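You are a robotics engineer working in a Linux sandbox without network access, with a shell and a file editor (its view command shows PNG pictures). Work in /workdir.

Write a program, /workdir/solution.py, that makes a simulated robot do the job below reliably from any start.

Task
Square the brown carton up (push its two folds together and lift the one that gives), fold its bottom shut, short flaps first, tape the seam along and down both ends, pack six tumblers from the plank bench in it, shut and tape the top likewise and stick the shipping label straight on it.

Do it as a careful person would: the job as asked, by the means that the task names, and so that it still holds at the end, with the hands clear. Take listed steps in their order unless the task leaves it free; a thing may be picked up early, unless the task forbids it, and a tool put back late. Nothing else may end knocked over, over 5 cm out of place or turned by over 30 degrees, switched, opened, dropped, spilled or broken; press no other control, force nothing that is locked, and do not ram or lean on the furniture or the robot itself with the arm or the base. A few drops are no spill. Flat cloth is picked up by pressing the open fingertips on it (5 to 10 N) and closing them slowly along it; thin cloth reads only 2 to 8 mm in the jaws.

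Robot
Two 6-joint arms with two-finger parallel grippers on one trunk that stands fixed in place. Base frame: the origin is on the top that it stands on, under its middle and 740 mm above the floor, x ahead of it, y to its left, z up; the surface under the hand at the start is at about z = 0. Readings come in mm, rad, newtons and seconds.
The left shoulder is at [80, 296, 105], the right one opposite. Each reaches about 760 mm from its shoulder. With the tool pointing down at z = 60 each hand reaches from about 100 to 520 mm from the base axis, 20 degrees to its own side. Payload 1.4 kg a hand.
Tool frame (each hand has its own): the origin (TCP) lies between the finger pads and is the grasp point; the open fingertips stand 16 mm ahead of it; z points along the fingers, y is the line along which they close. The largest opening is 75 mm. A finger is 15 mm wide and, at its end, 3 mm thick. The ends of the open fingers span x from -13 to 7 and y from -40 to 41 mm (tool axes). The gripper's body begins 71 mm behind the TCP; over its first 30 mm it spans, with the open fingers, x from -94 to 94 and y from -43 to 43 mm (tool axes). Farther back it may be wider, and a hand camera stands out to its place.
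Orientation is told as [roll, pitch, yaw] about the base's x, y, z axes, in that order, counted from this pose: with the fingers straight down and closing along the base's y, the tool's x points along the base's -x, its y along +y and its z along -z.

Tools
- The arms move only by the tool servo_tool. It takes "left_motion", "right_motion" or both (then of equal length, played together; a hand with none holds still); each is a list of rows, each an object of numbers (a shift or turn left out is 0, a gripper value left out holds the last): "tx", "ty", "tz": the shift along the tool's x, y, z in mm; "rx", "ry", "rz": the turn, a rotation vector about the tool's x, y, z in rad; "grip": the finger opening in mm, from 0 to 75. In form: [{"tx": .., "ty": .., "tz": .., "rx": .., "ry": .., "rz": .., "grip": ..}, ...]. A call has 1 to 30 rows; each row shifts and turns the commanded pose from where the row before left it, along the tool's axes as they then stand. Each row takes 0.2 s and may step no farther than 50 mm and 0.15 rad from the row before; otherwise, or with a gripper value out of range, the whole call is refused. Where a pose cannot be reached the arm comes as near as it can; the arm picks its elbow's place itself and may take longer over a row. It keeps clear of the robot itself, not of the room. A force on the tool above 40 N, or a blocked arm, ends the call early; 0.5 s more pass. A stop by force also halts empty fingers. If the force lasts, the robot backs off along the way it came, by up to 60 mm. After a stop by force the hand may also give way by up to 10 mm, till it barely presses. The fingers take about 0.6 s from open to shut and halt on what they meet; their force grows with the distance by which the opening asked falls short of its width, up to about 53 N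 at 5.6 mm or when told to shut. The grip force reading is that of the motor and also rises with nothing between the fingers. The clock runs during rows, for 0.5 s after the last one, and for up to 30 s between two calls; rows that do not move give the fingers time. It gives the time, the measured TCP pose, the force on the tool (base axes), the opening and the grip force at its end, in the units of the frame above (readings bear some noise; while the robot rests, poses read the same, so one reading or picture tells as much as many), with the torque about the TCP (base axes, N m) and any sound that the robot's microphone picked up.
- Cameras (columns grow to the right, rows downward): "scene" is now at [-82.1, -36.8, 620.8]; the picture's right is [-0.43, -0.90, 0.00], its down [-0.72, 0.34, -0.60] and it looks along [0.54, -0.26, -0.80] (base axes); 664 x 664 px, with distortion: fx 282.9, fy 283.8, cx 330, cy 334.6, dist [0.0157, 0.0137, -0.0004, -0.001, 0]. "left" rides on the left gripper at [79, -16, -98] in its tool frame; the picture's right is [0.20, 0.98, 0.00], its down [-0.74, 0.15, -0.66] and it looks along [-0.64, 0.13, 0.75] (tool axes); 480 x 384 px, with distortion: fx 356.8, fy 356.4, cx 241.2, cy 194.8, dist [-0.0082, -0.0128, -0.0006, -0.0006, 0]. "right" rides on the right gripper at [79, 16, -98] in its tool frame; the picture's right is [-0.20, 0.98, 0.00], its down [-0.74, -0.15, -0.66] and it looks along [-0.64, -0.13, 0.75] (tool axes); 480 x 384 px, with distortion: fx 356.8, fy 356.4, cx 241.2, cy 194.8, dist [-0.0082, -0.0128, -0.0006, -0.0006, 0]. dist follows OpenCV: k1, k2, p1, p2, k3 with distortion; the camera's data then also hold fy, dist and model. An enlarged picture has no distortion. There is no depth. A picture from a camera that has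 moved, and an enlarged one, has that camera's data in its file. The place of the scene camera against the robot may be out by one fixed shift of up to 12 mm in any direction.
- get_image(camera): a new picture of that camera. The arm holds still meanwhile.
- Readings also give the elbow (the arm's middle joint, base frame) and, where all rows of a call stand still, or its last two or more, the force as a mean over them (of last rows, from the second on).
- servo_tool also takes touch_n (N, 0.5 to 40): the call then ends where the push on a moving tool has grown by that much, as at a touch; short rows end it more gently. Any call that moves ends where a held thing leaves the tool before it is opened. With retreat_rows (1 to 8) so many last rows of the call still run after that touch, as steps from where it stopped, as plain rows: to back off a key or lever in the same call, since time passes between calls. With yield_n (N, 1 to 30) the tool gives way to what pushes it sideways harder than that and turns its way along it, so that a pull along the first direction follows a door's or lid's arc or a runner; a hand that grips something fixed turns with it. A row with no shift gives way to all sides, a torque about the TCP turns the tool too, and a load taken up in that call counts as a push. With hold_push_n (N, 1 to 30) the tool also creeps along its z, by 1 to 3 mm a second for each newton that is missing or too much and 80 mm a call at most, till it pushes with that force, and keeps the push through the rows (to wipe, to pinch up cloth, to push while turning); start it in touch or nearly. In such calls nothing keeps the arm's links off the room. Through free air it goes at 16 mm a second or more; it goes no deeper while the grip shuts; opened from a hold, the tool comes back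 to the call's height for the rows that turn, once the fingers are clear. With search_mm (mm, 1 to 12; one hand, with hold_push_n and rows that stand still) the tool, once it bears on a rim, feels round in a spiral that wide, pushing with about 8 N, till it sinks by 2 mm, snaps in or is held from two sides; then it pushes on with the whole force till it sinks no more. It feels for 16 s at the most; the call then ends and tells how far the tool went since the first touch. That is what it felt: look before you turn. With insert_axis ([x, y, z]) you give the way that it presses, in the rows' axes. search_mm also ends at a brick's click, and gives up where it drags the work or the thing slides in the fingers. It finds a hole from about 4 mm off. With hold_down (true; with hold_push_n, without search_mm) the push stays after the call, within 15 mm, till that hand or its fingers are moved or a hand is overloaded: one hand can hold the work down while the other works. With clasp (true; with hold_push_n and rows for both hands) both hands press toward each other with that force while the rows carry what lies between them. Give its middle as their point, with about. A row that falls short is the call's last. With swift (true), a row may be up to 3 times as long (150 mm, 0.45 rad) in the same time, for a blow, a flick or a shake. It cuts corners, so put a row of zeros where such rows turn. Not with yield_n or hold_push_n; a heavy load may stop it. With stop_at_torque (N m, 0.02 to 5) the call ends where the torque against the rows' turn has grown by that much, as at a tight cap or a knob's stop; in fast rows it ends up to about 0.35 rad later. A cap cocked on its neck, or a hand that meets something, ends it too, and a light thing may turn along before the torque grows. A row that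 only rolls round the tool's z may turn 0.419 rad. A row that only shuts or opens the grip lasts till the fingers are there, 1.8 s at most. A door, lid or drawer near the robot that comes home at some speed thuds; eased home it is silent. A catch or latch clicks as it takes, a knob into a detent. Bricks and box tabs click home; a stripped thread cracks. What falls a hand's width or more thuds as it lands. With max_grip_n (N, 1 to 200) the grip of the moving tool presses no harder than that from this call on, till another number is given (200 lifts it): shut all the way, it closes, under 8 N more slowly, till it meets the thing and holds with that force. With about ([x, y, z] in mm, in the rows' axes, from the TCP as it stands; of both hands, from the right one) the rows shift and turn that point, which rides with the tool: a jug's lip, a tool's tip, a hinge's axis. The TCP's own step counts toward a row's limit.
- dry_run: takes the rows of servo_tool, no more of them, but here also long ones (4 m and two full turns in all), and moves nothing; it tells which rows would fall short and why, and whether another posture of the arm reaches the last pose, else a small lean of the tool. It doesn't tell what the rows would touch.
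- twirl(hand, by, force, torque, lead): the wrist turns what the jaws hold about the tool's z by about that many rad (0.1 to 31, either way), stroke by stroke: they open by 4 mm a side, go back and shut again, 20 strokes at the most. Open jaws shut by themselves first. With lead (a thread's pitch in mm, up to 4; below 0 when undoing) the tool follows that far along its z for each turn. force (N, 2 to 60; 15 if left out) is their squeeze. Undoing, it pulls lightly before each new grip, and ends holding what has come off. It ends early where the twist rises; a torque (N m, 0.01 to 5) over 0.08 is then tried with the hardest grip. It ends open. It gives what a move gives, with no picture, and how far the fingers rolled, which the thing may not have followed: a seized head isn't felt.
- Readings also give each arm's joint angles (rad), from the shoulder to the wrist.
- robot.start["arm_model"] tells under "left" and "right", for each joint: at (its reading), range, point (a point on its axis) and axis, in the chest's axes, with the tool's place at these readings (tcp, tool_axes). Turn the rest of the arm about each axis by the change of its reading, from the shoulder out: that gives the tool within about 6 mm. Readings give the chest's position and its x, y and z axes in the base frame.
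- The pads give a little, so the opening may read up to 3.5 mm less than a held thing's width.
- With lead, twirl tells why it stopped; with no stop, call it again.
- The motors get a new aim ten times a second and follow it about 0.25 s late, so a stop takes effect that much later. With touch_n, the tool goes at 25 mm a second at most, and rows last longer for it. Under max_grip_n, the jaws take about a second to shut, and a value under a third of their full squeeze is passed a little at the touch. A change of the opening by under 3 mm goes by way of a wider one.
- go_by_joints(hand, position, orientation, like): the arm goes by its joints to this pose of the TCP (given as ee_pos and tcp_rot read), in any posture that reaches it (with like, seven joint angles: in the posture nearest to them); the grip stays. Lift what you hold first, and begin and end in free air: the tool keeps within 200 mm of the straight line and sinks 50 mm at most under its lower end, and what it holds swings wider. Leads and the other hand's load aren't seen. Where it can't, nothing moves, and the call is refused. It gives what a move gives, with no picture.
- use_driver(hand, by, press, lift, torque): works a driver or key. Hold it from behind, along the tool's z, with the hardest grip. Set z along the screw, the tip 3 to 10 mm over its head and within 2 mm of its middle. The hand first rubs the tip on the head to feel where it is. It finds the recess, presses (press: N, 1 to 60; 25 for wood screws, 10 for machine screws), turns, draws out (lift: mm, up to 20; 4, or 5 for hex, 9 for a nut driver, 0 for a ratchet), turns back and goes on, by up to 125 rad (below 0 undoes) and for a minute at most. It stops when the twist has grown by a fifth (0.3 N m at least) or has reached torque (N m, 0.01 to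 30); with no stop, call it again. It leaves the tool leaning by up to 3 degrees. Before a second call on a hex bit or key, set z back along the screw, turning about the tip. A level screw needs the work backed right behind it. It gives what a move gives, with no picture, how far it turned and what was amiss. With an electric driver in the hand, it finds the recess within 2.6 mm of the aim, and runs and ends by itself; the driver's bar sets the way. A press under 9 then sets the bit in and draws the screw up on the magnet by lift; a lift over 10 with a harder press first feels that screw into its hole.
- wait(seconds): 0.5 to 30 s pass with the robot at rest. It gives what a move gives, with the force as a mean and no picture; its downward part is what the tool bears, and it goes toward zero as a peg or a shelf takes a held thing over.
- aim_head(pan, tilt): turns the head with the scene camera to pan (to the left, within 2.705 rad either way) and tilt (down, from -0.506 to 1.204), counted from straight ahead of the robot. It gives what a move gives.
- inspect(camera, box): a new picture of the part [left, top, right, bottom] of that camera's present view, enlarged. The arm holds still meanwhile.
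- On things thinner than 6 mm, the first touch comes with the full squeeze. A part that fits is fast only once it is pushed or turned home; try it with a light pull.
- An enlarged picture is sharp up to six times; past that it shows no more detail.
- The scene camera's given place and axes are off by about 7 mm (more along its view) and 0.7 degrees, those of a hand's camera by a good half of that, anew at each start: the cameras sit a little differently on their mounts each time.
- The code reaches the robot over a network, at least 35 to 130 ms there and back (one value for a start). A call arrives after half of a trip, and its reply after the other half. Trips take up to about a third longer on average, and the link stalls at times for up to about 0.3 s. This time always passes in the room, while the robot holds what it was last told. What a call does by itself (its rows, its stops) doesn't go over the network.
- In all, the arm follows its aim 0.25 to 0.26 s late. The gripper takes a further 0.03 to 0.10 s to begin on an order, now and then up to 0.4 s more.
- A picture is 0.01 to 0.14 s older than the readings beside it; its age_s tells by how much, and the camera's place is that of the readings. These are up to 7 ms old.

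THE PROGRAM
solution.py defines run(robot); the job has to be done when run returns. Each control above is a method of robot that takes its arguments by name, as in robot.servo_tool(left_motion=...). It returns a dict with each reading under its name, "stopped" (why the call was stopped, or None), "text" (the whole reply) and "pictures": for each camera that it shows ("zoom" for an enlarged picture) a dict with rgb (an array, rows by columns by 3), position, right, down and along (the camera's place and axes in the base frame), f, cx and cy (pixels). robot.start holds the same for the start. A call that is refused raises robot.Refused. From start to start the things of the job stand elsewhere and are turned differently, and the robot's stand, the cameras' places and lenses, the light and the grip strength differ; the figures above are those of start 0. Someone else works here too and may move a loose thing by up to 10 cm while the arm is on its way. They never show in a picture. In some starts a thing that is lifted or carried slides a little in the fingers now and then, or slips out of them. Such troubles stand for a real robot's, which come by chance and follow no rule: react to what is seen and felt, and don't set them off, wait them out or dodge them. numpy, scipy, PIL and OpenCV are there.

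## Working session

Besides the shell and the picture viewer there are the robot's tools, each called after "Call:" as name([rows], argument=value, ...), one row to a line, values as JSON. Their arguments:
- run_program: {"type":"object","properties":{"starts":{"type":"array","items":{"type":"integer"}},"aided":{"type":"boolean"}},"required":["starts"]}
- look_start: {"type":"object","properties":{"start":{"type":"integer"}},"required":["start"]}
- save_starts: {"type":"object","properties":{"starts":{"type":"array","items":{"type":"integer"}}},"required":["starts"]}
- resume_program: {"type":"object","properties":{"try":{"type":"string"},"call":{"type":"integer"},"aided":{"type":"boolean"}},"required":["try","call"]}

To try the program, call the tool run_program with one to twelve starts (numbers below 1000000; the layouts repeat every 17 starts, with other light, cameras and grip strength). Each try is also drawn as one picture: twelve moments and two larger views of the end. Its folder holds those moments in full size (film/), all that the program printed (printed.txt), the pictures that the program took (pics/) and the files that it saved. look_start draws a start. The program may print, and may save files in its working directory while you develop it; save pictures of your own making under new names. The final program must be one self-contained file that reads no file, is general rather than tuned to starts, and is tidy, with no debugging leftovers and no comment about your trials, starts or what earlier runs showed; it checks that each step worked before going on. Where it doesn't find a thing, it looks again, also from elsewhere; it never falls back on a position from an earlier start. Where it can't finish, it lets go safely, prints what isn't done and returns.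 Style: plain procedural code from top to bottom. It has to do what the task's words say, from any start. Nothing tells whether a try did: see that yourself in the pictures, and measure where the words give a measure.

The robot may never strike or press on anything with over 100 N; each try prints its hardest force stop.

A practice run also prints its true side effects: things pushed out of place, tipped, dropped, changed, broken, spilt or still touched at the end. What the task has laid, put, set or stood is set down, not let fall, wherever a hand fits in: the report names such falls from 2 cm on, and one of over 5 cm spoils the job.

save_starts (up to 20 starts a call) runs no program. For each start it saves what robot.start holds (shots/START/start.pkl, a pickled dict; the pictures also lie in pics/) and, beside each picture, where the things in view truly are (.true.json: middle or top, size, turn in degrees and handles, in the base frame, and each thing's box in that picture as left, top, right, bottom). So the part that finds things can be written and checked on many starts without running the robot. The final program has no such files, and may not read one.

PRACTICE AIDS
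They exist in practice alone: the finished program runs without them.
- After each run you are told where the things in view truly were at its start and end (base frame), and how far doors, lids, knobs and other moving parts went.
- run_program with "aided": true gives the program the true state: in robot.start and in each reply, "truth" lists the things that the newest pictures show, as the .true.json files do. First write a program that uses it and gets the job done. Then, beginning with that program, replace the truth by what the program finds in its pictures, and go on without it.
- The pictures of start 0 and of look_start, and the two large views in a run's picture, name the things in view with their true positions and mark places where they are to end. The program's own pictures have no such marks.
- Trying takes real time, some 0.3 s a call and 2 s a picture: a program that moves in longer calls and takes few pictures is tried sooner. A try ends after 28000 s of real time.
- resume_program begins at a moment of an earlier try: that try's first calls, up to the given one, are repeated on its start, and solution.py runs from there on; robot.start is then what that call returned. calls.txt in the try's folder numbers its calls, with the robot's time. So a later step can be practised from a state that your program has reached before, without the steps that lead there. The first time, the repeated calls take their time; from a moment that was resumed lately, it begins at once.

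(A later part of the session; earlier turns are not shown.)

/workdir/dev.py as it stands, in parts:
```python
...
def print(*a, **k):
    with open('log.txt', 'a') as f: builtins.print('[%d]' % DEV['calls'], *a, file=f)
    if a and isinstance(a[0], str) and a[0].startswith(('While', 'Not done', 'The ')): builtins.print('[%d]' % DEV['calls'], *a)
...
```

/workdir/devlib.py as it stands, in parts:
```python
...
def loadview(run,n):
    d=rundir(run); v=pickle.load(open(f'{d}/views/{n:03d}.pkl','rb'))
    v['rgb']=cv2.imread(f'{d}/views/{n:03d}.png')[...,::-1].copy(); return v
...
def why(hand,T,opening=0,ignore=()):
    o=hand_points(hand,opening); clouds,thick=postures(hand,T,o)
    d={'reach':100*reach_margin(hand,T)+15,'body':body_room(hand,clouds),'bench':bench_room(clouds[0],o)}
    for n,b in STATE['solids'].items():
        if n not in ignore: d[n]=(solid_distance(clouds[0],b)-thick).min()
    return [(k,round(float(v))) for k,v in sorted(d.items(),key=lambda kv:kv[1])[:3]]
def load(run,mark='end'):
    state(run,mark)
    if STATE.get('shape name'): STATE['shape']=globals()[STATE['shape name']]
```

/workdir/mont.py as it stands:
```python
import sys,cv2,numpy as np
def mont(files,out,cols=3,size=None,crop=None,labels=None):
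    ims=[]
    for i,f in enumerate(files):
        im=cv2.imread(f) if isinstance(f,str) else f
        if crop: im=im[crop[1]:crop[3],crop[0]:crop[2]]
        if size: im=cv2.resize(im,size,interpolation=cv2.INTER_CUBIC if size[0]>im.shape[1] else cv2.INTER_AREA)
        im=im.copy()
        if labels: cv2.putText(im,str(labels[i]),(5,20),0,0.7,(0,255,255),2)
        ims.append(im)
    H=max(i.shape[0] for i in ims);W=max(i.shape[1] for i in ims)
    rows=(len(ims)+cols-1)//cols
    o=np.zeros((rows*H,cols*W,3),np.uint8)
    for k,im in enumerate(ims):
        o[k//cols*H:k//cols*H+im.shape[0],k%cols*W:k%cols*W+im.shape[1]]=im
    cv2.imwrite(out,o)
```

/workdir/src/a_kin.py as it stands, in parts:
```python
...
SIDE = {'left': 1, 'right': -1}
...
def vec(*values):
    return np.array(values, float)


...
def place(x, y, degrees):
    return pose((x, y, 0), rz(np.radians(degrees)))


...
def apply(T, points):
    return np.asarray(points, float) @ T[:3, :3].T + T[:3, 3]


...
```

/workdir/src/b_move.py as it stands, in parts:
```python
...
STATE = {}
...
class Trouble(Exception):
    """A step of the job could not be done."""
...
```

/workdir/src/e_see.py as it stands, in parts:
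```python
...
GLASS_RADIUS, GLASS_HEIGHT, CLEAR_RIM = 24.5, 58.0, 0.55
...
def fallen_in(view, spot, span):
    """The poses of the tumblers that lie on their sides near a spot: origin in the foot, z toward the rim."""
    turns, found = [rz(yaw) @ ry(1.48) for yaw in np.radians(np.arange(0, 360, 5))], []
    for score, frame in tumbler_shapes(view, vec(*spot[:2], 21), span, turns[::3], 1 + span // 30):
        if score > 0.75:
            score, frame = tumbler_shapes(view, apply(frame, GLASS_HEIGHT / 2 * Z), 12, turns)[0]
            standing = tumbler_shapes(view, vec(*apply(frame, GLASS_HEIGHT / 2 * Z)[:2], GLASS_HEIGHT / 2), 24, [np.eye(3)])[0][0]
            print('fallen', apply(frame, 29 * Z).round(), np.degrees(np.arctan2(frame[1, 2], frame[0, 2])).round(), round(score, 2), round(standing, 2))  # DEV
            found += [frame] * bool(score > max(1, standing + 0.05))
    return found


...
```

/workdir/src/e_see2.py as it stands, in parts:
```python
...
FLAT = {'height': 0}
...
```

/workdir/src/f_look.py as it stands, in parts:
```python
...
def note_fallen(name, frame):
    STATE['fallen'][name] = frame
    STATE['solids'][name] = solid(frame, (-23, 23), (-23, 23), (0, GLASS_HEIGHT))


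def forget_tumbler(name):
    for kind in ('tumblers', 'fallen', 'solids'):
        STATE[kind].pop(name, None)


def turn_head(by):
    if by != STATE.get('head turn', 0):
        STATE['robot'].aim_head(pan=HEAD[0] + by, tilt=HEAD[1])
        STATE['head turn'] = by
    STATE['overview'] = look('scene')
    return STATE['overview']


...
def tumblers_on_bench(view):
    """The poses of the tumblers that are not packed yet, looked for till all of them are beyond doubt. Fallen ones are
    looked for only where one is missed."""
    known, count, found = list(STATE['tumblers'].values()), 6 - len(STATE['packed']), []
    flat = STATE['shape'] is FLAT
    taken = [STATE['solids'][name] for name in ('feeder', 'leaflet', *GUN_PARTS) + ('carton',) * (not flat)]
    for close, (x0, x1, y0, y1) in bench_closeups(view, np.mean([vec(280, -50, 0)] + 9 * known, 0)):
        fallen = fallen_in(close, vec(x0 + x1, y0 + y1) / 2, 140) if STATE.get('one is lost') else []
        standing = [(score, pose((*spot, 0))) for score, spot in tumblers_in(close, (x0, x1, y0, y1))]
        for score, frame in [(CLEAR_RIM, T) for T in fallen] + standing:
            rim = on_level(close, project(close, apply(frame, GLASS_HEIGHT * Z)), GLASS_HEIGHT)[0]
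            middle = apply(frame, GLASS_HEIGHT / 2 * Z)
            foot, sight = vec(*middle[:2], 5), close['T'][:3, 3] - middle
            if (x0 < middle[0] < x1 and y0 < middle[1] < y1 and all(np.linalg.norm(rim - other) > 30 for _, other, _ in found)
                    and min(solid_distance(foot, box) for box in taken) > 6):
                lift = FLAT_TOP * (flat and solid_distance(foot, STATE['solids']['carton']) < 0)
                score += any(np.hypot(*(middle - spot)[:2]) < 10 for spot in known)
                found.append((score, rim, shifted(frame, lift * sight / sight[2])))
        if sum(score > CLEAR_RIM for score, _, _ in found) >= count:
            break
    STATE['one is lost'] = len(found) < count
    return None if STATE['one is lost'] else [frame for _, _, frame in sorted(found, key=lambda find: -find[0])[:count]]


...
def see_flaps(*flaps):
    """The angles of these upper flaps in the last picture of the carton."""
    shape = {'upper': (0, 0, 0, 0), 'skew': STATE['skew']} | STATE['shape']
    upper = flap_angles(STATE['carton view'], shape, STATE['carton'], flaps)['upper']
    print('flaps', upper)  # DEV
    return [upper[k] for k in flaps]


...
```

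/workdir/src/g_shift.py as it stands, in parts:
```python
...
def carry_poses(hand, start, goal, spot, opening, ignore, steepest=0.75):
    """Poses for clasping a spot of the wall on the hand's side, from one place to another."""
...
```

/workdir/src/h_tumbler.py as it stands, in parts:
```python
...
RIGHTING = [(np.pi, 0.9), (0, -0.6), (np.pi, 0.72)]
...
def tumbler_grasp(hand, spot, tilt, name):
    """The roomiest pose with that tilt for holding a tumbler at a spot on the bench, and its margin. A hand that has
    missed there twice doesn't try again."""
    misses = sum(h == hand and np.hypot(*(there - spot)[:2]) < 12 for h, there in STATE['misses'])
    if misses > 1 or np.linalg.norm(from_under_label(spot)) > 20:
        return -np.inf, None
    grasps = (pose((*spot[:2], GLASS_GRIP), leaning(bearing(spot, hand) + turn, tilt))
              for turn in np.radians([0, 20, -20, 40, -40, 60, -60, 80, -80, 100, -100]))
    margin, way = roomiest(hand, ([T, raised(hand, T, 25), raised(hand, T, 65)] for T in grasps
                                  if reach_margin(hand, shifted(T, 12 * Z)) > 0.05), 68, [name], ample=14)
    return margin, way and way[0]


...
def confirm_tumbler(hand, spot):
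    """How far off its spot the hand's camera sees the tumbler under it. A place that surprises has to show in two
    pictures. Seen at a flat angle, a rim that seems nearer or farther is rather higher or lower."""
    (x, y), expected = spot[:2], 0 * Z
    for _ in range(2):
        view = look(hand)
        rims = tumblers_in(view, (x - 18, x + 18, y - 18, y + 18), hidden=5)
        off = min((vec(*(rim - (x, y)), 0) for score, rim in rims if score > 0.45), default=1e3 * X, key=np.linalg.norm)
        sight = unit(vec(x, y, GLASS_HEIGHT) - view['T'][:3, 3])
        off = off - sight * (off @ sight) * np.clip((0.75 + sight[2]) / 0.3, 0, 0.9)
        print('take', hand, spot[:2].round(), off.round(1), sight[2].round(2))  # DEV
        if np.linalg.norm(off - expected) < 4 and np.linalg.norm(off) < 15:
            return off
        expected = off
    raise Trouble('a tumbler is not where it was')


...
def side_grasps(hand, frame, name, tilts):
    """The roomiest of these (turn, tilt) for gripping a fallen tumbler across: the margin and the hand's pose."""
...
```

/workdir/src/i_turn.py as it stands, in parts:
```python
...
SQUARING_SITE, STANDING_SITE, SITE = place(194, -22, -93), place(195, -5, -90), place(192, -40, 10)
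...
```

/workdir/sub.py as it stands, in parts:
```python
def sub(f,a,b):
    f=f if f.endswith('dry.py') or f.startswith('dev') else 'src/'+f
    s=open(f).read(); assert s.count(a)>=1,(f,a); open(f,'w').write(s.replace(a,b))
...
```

View /workdir/v/a.png

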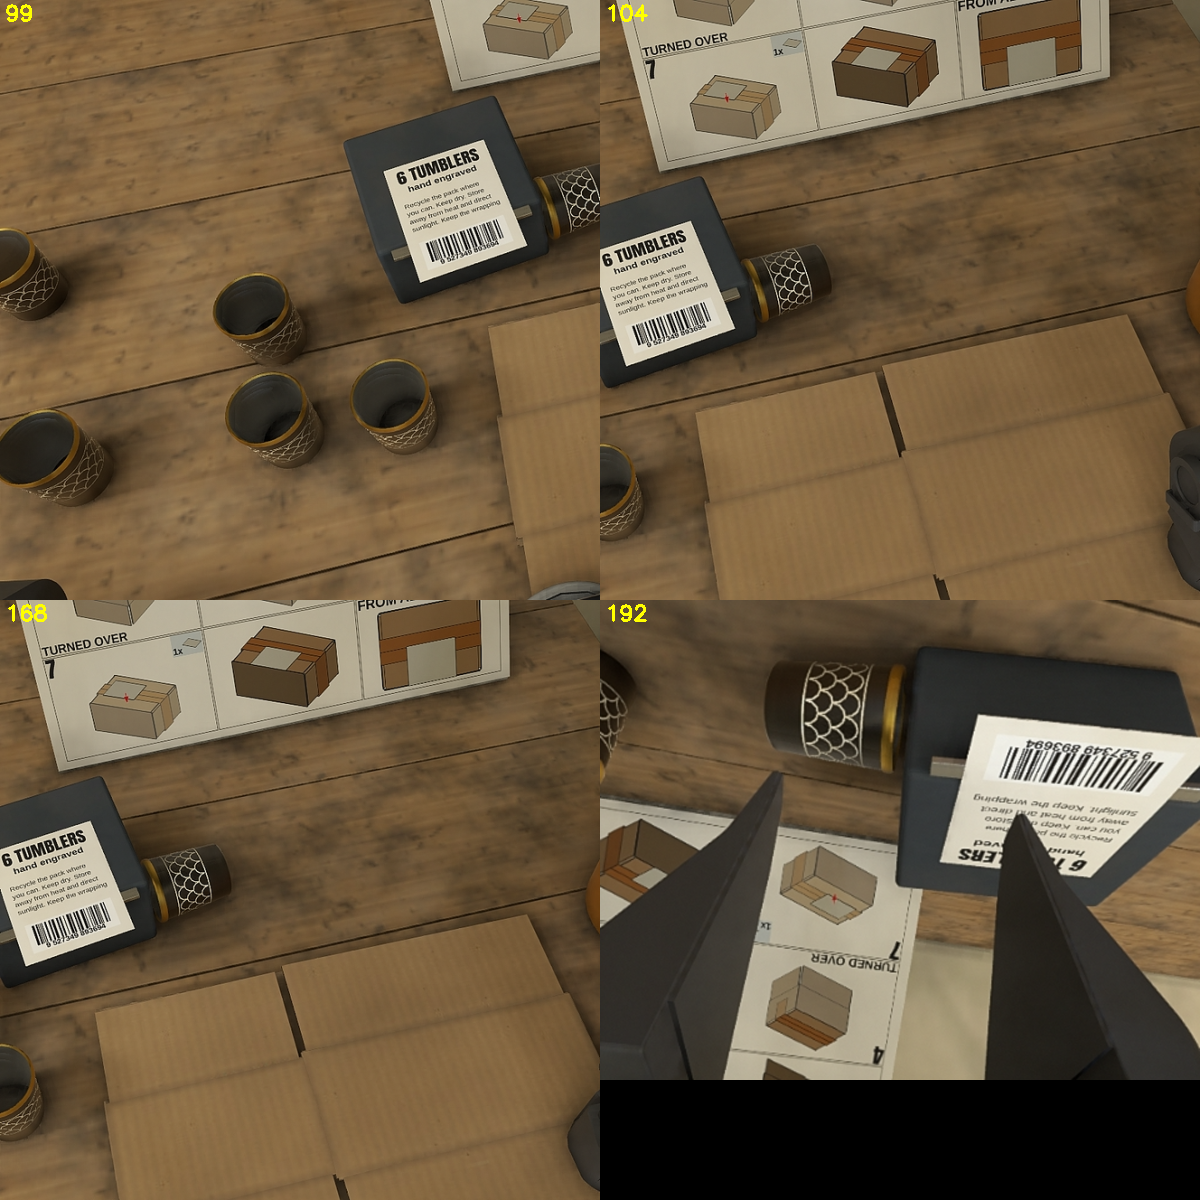

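```bash
cd /workdir; cat sub.py; cat > t.py <<'EOF'
from sub import sub, cut
sub('e_see.py', '''    """The poses of the tumblers that lie on their sides near a spot: origin in the foot, z toward the rim."""''',
 '''    """Tumblers that lie on their sides near a spot: how clear each is, on the scale of the rims, and its pose, with the
    origin in the foot and z toward the rim."""''')
sub('e_see.py', "found += [frame] * bool(score > max(1, standing + 0.05))", "found += [(CLEAR_RIM + min(0, score - 1), frame)] * bool(score > max(0.88, standing + 0.05))")
sub('f_look.py', "for score, frame in [(CLEAR_RIM, T) for T in fallen] + standing:", "for score, frame in fallen + standing:")
sub('f_look.py', '''    STATE['one is lost'] = len(found) < count
    return None if STATE['one is lost'] else [frame for _, _, frame in sorted(found, key=lambda find: -find[0])[:count]]
''', '''    looked_for_fallen, STATE['one is lost'] = STATE.get('one is lost'), sum(score > 0.45 for score, _, _ in found) < count
    if len(found) < count or (STATE['one is lost'] and not looked_for_fallen):
        return None
    return [frame for _, _, frame in sorted(found, key=lambda find: -find[0])[:count]]
''')
EOF
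python3 t.py
grep -h "tumblers \[" runs/100_*/log.txt runs/099_*/log.txt | wc -l
sed -n 1,179p src/b_room.py
```

```text
def sub(f,a,b):
    f=f if f.endswith('dry.py') or f.startswith('dev') else 'src/'+f
    s=open(f).read(); assert s.count(a)>=1,(f,a); open(f,'w').write(s.replace(a,b))
def cut(f,a,b,new):
    f='src/'+f; s=open(f).read(); i=s.index(a); j=s.index(b,i) if b else len(s); open(f,'w').write(s[:i]+new+s[j:])
87


# ---------------------------------------------------------------- room to move

def hand_points(hand, opening):
    """Points on the outline of a gripper and its camera, in the tool's frame."""
    points = []
    for s in (1, -1):
        for x, z, thick in ((7, 16, 2), (-4, 16, 2), (7, -15, 7), (-35, -15, 7), (7, -40, 18), (-62, -42, 18),
                            (-92, -58, 27), (-45, -58, 27), (7, -58, 27)):
            points += [(x, s * opening / 2, z), (x, s * min(opening / 2 + thick, 56), z)]
        points += [(x, s * 43, z) for x in (-92, -45, 5) for z in (-70, -95)]
    points += [(-CRANK + 30 * np.cos(a), 30 * np.sin(a), z) for a in np.arange(8) * np.pi / 4 for z in (-120, -155, -190)]
    side = -16 * SIDE[hand]
    points += [vec(90, side, -116) + 18 * s * axis for s in (1, -1) for axis in np.eye(3)]
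    return np.array(points + [(x, side / 2, -123) for x in (10, 35, 60)], float)


def line_distance(points, a, b):
    share = np.clip((points - a) @ (b - a) / ((b - a) @ (b - a)), 0, 1)
    return np.linalg.norm(points - a - share[:, None] * (b - a), axis=1).min()


def postures(hand, T, outline):
    """Points of a hand and its arm, as they truly stand and as the robot reckons them, with the thickness around each."""
    q = true_joints(hand, T)
    clouds = []
    for angles, shift in ((q, STATE['shift'][hand]), (q - joint_error(hand, q), 0)):
        tool, joints = arm_chain(hand, angles)
        arm = joints[:-1, None] + np.linspace(0, 1, 6)[:, None] * np.diff(joints, axis=0)[:, None]
        clouds.append(np.vstack([arm.reshape(-1, 3), apply(tool, outline)]) + shift)
    return clouds, np.r_[np.full(24, 36), np.zeros(len(outline))]


def body_room(hand, clouds):
    margin, feet = np.inf, (vec(60, 300, 0), vec(60, -300, 0))
    for cloud, shift in zip(clouds, (STATE['shift'][hand], 0)):
        arm, points = cloud[:24], cloud[24:]
        margin = min(margin, *(line_distance(points - shift, foot, foot + 110 * Z) - 80 for foot in feet),
                     line_distance(points, arm[0], arm[5]) - 62, line_distance(points, 0 * Z, 600 * Z) - 32,
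                     line_distance(points, 0 * Z, 30 * Z) - 55, line_distance(arm, 0 * Z, 600 * Z) - 62)
    return margin


def bench_room(cloud, outline):
    return min(cloud[24:][outline[:, 2] < -30, 2].min() - 5, cloud[12:24, 2].min() - 45)


def room(hand, T, outline):
    """The least of a pose's margins, in mm: to the bench, to the robot's own body and (scaled) to the joints' limits."""
    margin = 100 * reach_margin(hand, T)
    if margin < 0:
        return margin
    clouds = postures(hand, T, outline)[0]
    return min(margin, body_room(hand, clouds), bench_room(clouds[0], outline))


def pushing_room(hand, T, push, opening=0):
    """The margin to the robot's own body and to the joints' limits of the aim for a push."""
    T = pushing(hand, T, push)
    return min(100 * reach_margin(hand, T) + 15, body_room(hand, postures(hand, T, hand_points(hand, opening))[0][1:] * 2))


def raised(hand, T, height):
    """The pose that much higher, leaning away from the arm's base as little as the wrist allows."""
    across = unit(np.cross(T[:3, 3] - [60, 300 * SIDE[hand], 0], Z))
    poses = [pose(T[:3, 3] + height * Z, turn_matrix(tilt * across) @ T[:3, :3]) for tilt in np.arange(0, 0.8, 0.04)]
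    return max(poses, key=lambda U: min(0.08, reach_margin(hand, U)))


def solid(frame, *spans):
    """A box, given by its spans along the frame's axes."""
    return inverse(frame @ pose(np.mean(spans, 1))), np.ptp(spans, axis=1) / 2


def solid_distance(points, box):
    over = np.abs(apply(box[0], points)) - box[1]
    return np.linalg.norm(np.maximum(over, 0), axis=-1) + np.minimum(over.max(-1), 0)


def arm_at(hand, T=None, opening=None):
    """The points of an arm, for the other one to keep clear of."""
    return postures(hand, aim(hand) if T is None else T, hand_points(hand, gap(hand) if opening is None else opening))


def clearance(hand, T, outline, ignore=(), other=None, floor=-np.inf):
    """Like room, and also to the things on the bench, to the other arm, and of the lowest point to a floor."""
    margin = 100 * reach_margin(hand, T)
    if margin < 0:
        return margin - 30
    clouds, thick = postures(hand, T, outline)
    margin = min(margin + 15, body_room(hand, clouds), bench_room(clouds[0], outline))
    load = apply(T, STATE['held'][hand])
    points, around = np.vstack([clouds[0], load]), np.r_[thick, np.zeros(len(load))]
    margin = min(margin, points[:, 2].min() - floor)
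    for name, box in STATE['solids'].items():
        if name not in ignore:
            margin = min(margin, (solid_distance(points, box) - around).min())
    if other is not None:
        for own, size, theirs in ((points, around, other[0][0]), (clouds[1], thick, other[0][1])):
            margin = min(margin, (cdist(own, theirs) - size[:, None] - other[1]).min() - 10)
    return margin


def joint_ways(first, last):
    """Lists of joint angles to pass: straight, then more and more raised, then by ever wider detours."""
    yield [first, last]
    lift = vec(0, 1, 1, 1, 1, 0)
    for up, over in sorted(itertools.product((0, 0.3, 0.6, 1), repeat=2), key=sum)[1:]:
        yield [first] + [q + share * lift * (PARKED - q) for q, share in ((first, up), (last, over)) if share] + [last]
    chance = np.random.default_rng(0)
    for spread in np.linspace(0.15, 0.7, 300):
        vias = first + np.outer((0.3, 0.7), last - first) + spread * (chance.normal(size=6) + chance.normal(size=(2, 6)) / 2)
        yield [first, *np.clip(vias, Q_LOW + 0.25, Q_HIGH - 0.25), last]


def plan_way(hand, goal, opening, other):
    """The first of these ways that keeps 25 mm from everything, or as much as its ends allow."""
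    outline = hand_points(hand, opening)
    ends = [(T[:3, 3], clearance(hand, T, outline, other=other, floor=0)) for T in (aim(hand), goal)]
    best = (-np.inf,)
    for way in joint_ways(true_joints(hand, aim(hand)), true_joints(hand, goal)):
        spare = least = np.inf
        for q in np.vstack([np.linspace(a, b, 2 + int(np.abs(b - a).max() / 0.07))[1:] for a, b in zip(way, way[1:])]):
            T = true_pose(hand, q)
            needed = min(25, *(there - 4 + 0.15 * np.linalg.norm(T[:3, 3] - end) for end, there in ends))
            margin = clearance(hand, T, outline, other=other, floor=0)
            spare, least = min(spare, margin - needed), min(least, margin)
            if spare < best[0]:
                break
        best = max(best, (spare, least, way), key=lambda option: option[0])
        if spare >= 0:
            break
    if best[0] < 0 or min(m for _, m in ends) < 8: print('   tight way', hand, round(best[0]), round(best[1]), [round(m) for _, m in ends])  # DEV
    if best[0] < -18 and best[1] < -2:
        raise Trouble('no free way for the %s arm' % hand)
    return joint_path(hand, best[2])


def travel(grips=None, **goals):
    """Takes one hand or both through free air to poses that may lie far off."""
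    paths = {}
    for hand, goal in goals.items():
        opening = max((grips or {}).get(hand, 0), gap(hand))
        paths[hand] = plan_way(hand, within_reach(hand, goal), opening, None if OTHER[hand] in goals else arm_at(OTHER[hand]))
    count = max(map(len, paths.values()))
    paths = {h: p + p[-1:] * (count - len(p)) for h, p in paths.items()}
    if len(paths) == 2 and min(clearance('left', A, hand_points('left', 75), STATE['solids'], arm_at('right', B, 75))
                               for A, B in list(zip(paths['left'], paths['right']))[2:-2] or [goals.values()]) < 0:
        for hand, goal in goals.items():
            travel(grips, **{hand: goal})
    else:
        play(paths, grips)
    for hand in goals:
        realign(hand)


def park(*hands):
    goals = {h: true_pose(h, PARKED) for h in hands if np.abs(true_joints(h, aim(h)) - PARKED).max() > 0.05}
    if goals:
        travel(**goals)


def roomiest(hand, ways, opening=0, ignore=(), other=None, extra=lambda T: np.inf, ample=25):
    """Of several lists of poses, the first with ample clearance or else the clearest, and its margin. The other arm
    counts as parked unless it is given."""
    outline, other = hand_points(hand, opening), other or arm_at(OTHER[hand], true_pose(OTHER[hand], PARKED))
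    best = (-np.inf, None)
    for way in ways:
        margin = ample
        for T in way:
            margin = min(margin, clearance(hand, T, outline, ignore, other), extra(T))
            if margin <= best[0]:
                break
        else:
            best = (margin, way)
            if margin >= ample:
                break
    return best
```

```bash
cd /workdir; cat > t.py <<'EOF'
from sub import sub, cut
sub('h_tumbler.py', '''        expected = off
    raise Trouble('a tumbler is not where it was')''', '''        expected = off
    STATE['misses'].append((hand, spot))
    raise Trouble('a tumbler is not where it was')''')
sub('f_look.py', '''    known, count, found = list(STATE['tumblers'].values()), 6 - len(STATE['packed']), []
    flat = STATE['shape'] is FLAT
''', '''    known = [spot for spot in STATE['tumblers'].values() if not missed_by(spot)]
    count, flat, found = 6 - len(STATE['packed']), STATE['shape'] is FLAT, []
''')
sub('f_look.py', '''def turn_head(by):''', '''def missed_by(spot):
    """The hand, once for each time that one has reached for a tumbler at that spot in vain."""
    return [hand for hand, there in STATE['misses'] if np.hypot(*(there - spot)[:2]) < 12]


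def turn_head(by):''')
sub('h_tumbler.py', '''    misses = sum(h == hand and np.hypot(*(there - spot)[:2]) < 12 for h, there in STATE['misses'])
    if misses > 1 or''', '''    if missed_by(spot).count(hand) > 1 or''')
EOF
python3 t.py
cat > t2.py <<'EOF'
from devlib import *
load('100_start128','trouble2')
v=loadview('100_start128',168)
f=fallen_in(v,vec(300,-135),140); print([(s,apply(T,29*Z)) for s,T in f])
print(STATE['tumblers'])
forget_tumbler('tumbler 5'); note_fallen('tumbler 5', f[0][1])
frame=f[0][1]; name='tumbler 5'
for tilts, hand in itertools.product((RIGHTING, [(turn, tilt) for tilt in (0, 0.35, 0.7) for turn in (np.pi, 0)]), SIDE):
    margin, grasp = side_grasps(hand, frame, name, tilts)
    print(tilts is RIGHTING, hand, margin, None if grasp is None else why(hand,grasp,68,[name]))
EOF
python3 t2.py
```

```text
fallen [332. -73.  21.] 100.0 0.97 0.66
[(np.float32(0.5195357), array([332., -73.,  21.]))]
{'tumbler 1': array([197.05, 161.18,   0.  ]), 'tumbler 3': array([187.27,  82.99,   0.  ]), 'tumbler 4': array([359.25, 344.38,   0.  ]), 'tumbler 5': array([281.9 , -23.23,   0.  ]), 'tumbler 2': array([280.42, 400.48,   0.  ]), 'tumbler 0': array([199.46, 440.51,   0.  ])}
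True left -11.832229295592242 [('feeder', -12), ('label', -3), ('bench', 34)]
True right -inf None
False left 1.2620638109958264 [('feeder', 1), ('label', 17), ('carton', 46)]
False right 5.6928098313189395 [('feeder', 6), ('label', 29), ('bench', 36)]
```

```bash
cd /workdir; grep -n "MARK fold_top_short" runs/100_start125/log.txt; awk '/MARK fold_top_short/{p=1} p' runs/100_start125/log.txt | cut -c1-200 | head -70
```

```text
207:[481] MARK fold_top_short_flaps clock 917.6 real 1163 cpu 63
[481] MARK fold_top_short_flaps clock 917.6 real 1163 cpu 63
[481]    tight way right 2 -3 [59, -3]
[488]        C=([176,31,47.0],7,90) Fb=90 Ft=0 I=([185,-41,8.0],7,None) Kt=0 L=87 Lb=90 Lt=102 Rt=84
[496]        C=([176,31,47.0],7,90) Fb=90 Ft=0 I=([185,-41,8.0],7,None) Kt=0 L=87 Lb=90 Lt=96 Rt=93
[496] long flap right 20.796441836137685
[496]    tight way right 4 -2 [-3, 27]
[500]        C=([176,31,47.0],7,90) Fb=90 Ft=0 I=([185,-41,8.0],7,None) K=93 Kt=17 L=87 Lt=96 Rt=94
[502]        C=([176,31,47.0],7,90) Fb=90 Ft=0 I=([185,-41,8.0],7,None) K=93 Kt=36 L=87 Lt=96 Rt=94
[504]        C=([176,31,47.0],7,90) Ft=0 I=([185,-41,8.0],7,None) K=93 Kb=90 Kt=36 L=87 Lt=82 Rt=88
[508]        C=([176,31,47.0],7,90) Ft=0 I=([185,-40,8.0],7,None) K=93 Kb=90 Kt=84 L=87 Lt=89 Rt=90
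[508] long flap left 25
[513]        C=([176,31,48.0],7,90) Ft=18 I=([185,-40,8.0],7,None) K=93 Kb=90 Kt=89 L=87 Lt=90 Rt=90
[515]        C=([176,31,48.0],7,90) Ft=38 I=([185,-40,8.0],7,None) K=93 Kb=90 Kt=90 L=87 Lt=90 Rt=90
[518]    STOP ['stopped in row 6 (left hand): the arm was blocked (hand on something outside); the commanded pose is now the measured one']
[518] While folding the long top flaps: a move ended early: stopped in row 6 (left hand): the arm was blocked (hand on something outside); the commanded pose is now the measured one
[518]  ['fold_top', 'fold_top_long_flaps', 'bear_down', 'steer', 'move', 'play']
[518] MARK trouble1 clock 985.8 real 1239 cpu 65
[520]        C=([176,31,47.0],7,90) Ft=72 K=93 Kb=90 Kt=81 L=87 Lt=89 R=87 Rb=90 Rt=89
[526]    tight way left 19 18 [-1, 55]
[526]    tight way right 14 0 [-13, 59]
[528]    carton [165. -41.] 10.2 [0.37 0.37 0.  ]
[528]        C=([176,31,47.0],7,90) Kt=52 Rt=89
[529] flap 2 47 0.89
[529] flap 3 53 0.91
[529] flap 0 101 0.42
[529] flap 1 77 0.59
[529]    carton [189. -39.] 8.0 [0.28 0.29 0.36 0.28 0.82 0.  ]
[529]        C=([176,31,47.0],7,90) Kt=52
[531]    tight way left 4 3 [55, 3]
[531]    tight way right 4 -3 [59, -3]
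[539]        C=([174,26,47.0],9,90) Fb=90 Ft=49 K=93 Kb=90 Kt=90 L=87 Lt=101 R=87 Rb=90 Rt=90
[548]        C=([166,-30,47.0],-12,90) Fb=90 Ft=56 K=93 Kb=90 Kt=65 L=87 Lt=89 Rb=90 Rt=89
[548] long flap right 25
[548]    tight way right 4 -1 [-1, 28]
[553]        C=([166,-30,47.0],-12,90) Fb=90 Ft=78 K=93 Kb=90 Kt=53 L=87 Lt=89 Rb=90 Rt=89
[556]        C=([166,-30,47.0],-12,90) Fb=90 Ft=79 K=93 Kb=90 Kt=53 L=87 Lt=89 Rb=90 Rt=89
[558]        C=([166,-30,47.0],-12,90) Fb=90 Ft=46 K=93 Kb=90 Kt=53 L=87 Lt=88 Rb=90 Rt=89
[561]        C=([167,-34,47.0],-14,90) Fb=90 Ft=80 K=93 Kb=90 Kt=76 L=87 Lt=89 Rb=90 Rt=89
[561] long flap left 25
[565]        C=([167,-34,47.0],-14,90) Fb=90 Ft=80 K=93 Kb=90 Kt=76 L=87 Lt=89 R=87 Rb=90 Rt=89
[568]        C=([167,-34,47.0],-14,90) Fb=90 Ft=80 K=93 Kb=90 Kt=76 L=87 Lt=89 R=87 Rb=90 Rt=89
[574]        C=([167,-35,47.0],-14,90) Fb=90 Ft=80 K=93 Kb=90 Kt=76 L=87 Lt=89 R=87 Rb=90 Rt=89
[577]        C=([167,-35,47.0],-14,90) Fb=90 Ft=44 K=93 Kb=90 Kt=53 L=87 Lt=88 Rb=90 Rt=89
[579]    carton [172. -32.] -2.3 [0.27 0.28 0.28 0.  ]
[579]        C=([167,-35,47.0],-14,90) Ft=44 Kt=53 R=87 Rt=89
[580]    carton [ 153. -104.] -14.0 [0.26 0.5  0.29 0.23 0.8  2.5 ]
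[580]        C=([167,-35,47.0],-14,90) Ft=44 Kt=53 Rt=89
[580] flap 2 47 0.89
[580] flap 3 53 0.98
[580] flaps [87, 87, 47, 53]
[580] MARK fold_top clock 1078.1 real 1381 cpu 90
[580] flap 2 47 0.89
[580] flap 3 53 0.98
[580] flaps [87, 87, 47, 53]
[580] carry 75 24 margin -58
[580] While taping the top: the carton cannot be brought to its place
[580]  ['tape_top', 'tape_shut', 'bring_carton']
[580] MARK trouble2 clock 1078.1 real 1382 cpu 90
[582]        C=([167,-35,47.0],-14,90) Ft=44 Kt=53 Rt=89
[587]    carton [ 152. -104.] -14.0 [0.79 0.84 2.5 ]
[587]        C=([167,-35,47.0],-14,90) Ft=44 Kt=53 Rt=89
[589] flap 2 44 0.94
[589] flap 3 53 0.98
[589] flaps [87, 87, 44, 53]
[589] carry 75 24 margin -58
[589] While taping the top: the carton cannot be brought to its place
[589]  ['tape_top', 'tape_shut', 'fold_top', 'bring_carton']
[589] MARK trouble3 clock 1096.6 real 1401 cpu 92
[591]        C=([167,-35,47.0],-14,90) Ft=44 Kt=53 Rt=89
[594]    carton [ 153. -104.] -14.2 [0.79 0.83 2.5 ]
```

```bash
cd /workdir; cat > t2.py <<'EOF'
from devlib import *
for s in (1,120,121,122,123,124,125,126,129,133):
    load('100_start%d'%s,'fold_top_short_flaps'); see_flaps(2,3)
load('100_start125','trouble2')
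start=STATE['carton']
for start in (start, place(150,-110,10), place(140,-60,10), place(150,60,10), place(190,-130,20),place(130,-40,10)):
  print(start[:2,3])
  for ahead in (0,16,45,75):
    spot=vec(ahead,0,55)
    print(ahead,[round(carry_poses(h,start,SITE,spot+SIDE[h]*74*Y,45,['carton'])[0]) for h in SIDE],[round(carry_poses(h,start,SITE,spot+SIDE[h]*74*Y,45,['carton'],1.1)[0]) for h in SIDE])
EOF
python3 t2.py 2>&1 | grep -v "^flap [0-9]"; grep -n "def on_wall" -A8 src/*.py
```

```text
flaps [66, 66, 11, 2]
flaps [66, 66, 8, 2]
flaps [66, 66, 8, 2]
flaps [66, 66, 8, 2]
flaps [66, 66, 8, 2]
flaps [66, 66, 8, 2]
flaps [66, 66, 11, 2]
flaps [66, 66, 8, 2]
flaps [66, 66, 8, 5]
flaps [66, 66, 8, 2]
[ 152.91 -104.13]
0 [14, -58] [14, -55]
16 [14, -50] [14, -45]
45 [14, -27] [14, -24]
75 [14, 2] [14, 4]
[ 150. -110.]
0 [14, -35] [14, 0]
16 [14, 5] [14, 13]
45 [14, 14] [14, 14]
75 [14, 14] [14, 14]
[140. -60.]
0 [14, 0] [14, 4]
16 [14, 14] [14, 14]
45 [14, 14] [14, 14]
75 [14, 14] [14, 14]
[150.  60.]
0 [-62, 14] [-38, 14]
16 [-47, 14] [-29, 14]
45 [-19, 14] [-7, 14]
75 [10, 14] [14, 14]
[ 190. -130.]
0 [14, -45] [14, 14]
16 [14, -41] [14, 14]
45 [14, -34] [14, 14]
75 [14, 14] [14, 14]
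[130. -40.]
0 [2, -7] [14, 0]
16 [4, 9] [14, 14]
45 [14, 14] [14, 14]
75 [14, 14] [14, 14]
src/a_kin.py:102:def on_wall(spot, inward, twist, lean):
src/a_kin.py-103-    """Both fingertips on an upright wall, their line twisted from level and the hand leaning over it."""
src/a_kin.py-104-    closing = turn_matrix(twist) @ np.cross(Z, inward)
src/a_kin.py-105-    return fingers_at(spot, tool_axes(np.cos(lean) * inward + np.sin(lean) * np.cross(closing, inward), closing))
src/a_kin.py-106-
src/a_kin.py-107-
src/a_kin.py-108-def base_distance(hand, spot):
src/a_kin.py-109-    return np.hypot(spot[0] - 60, spot[1] - 300 * SIDE[hand])
src/a_kin.py-110-
```

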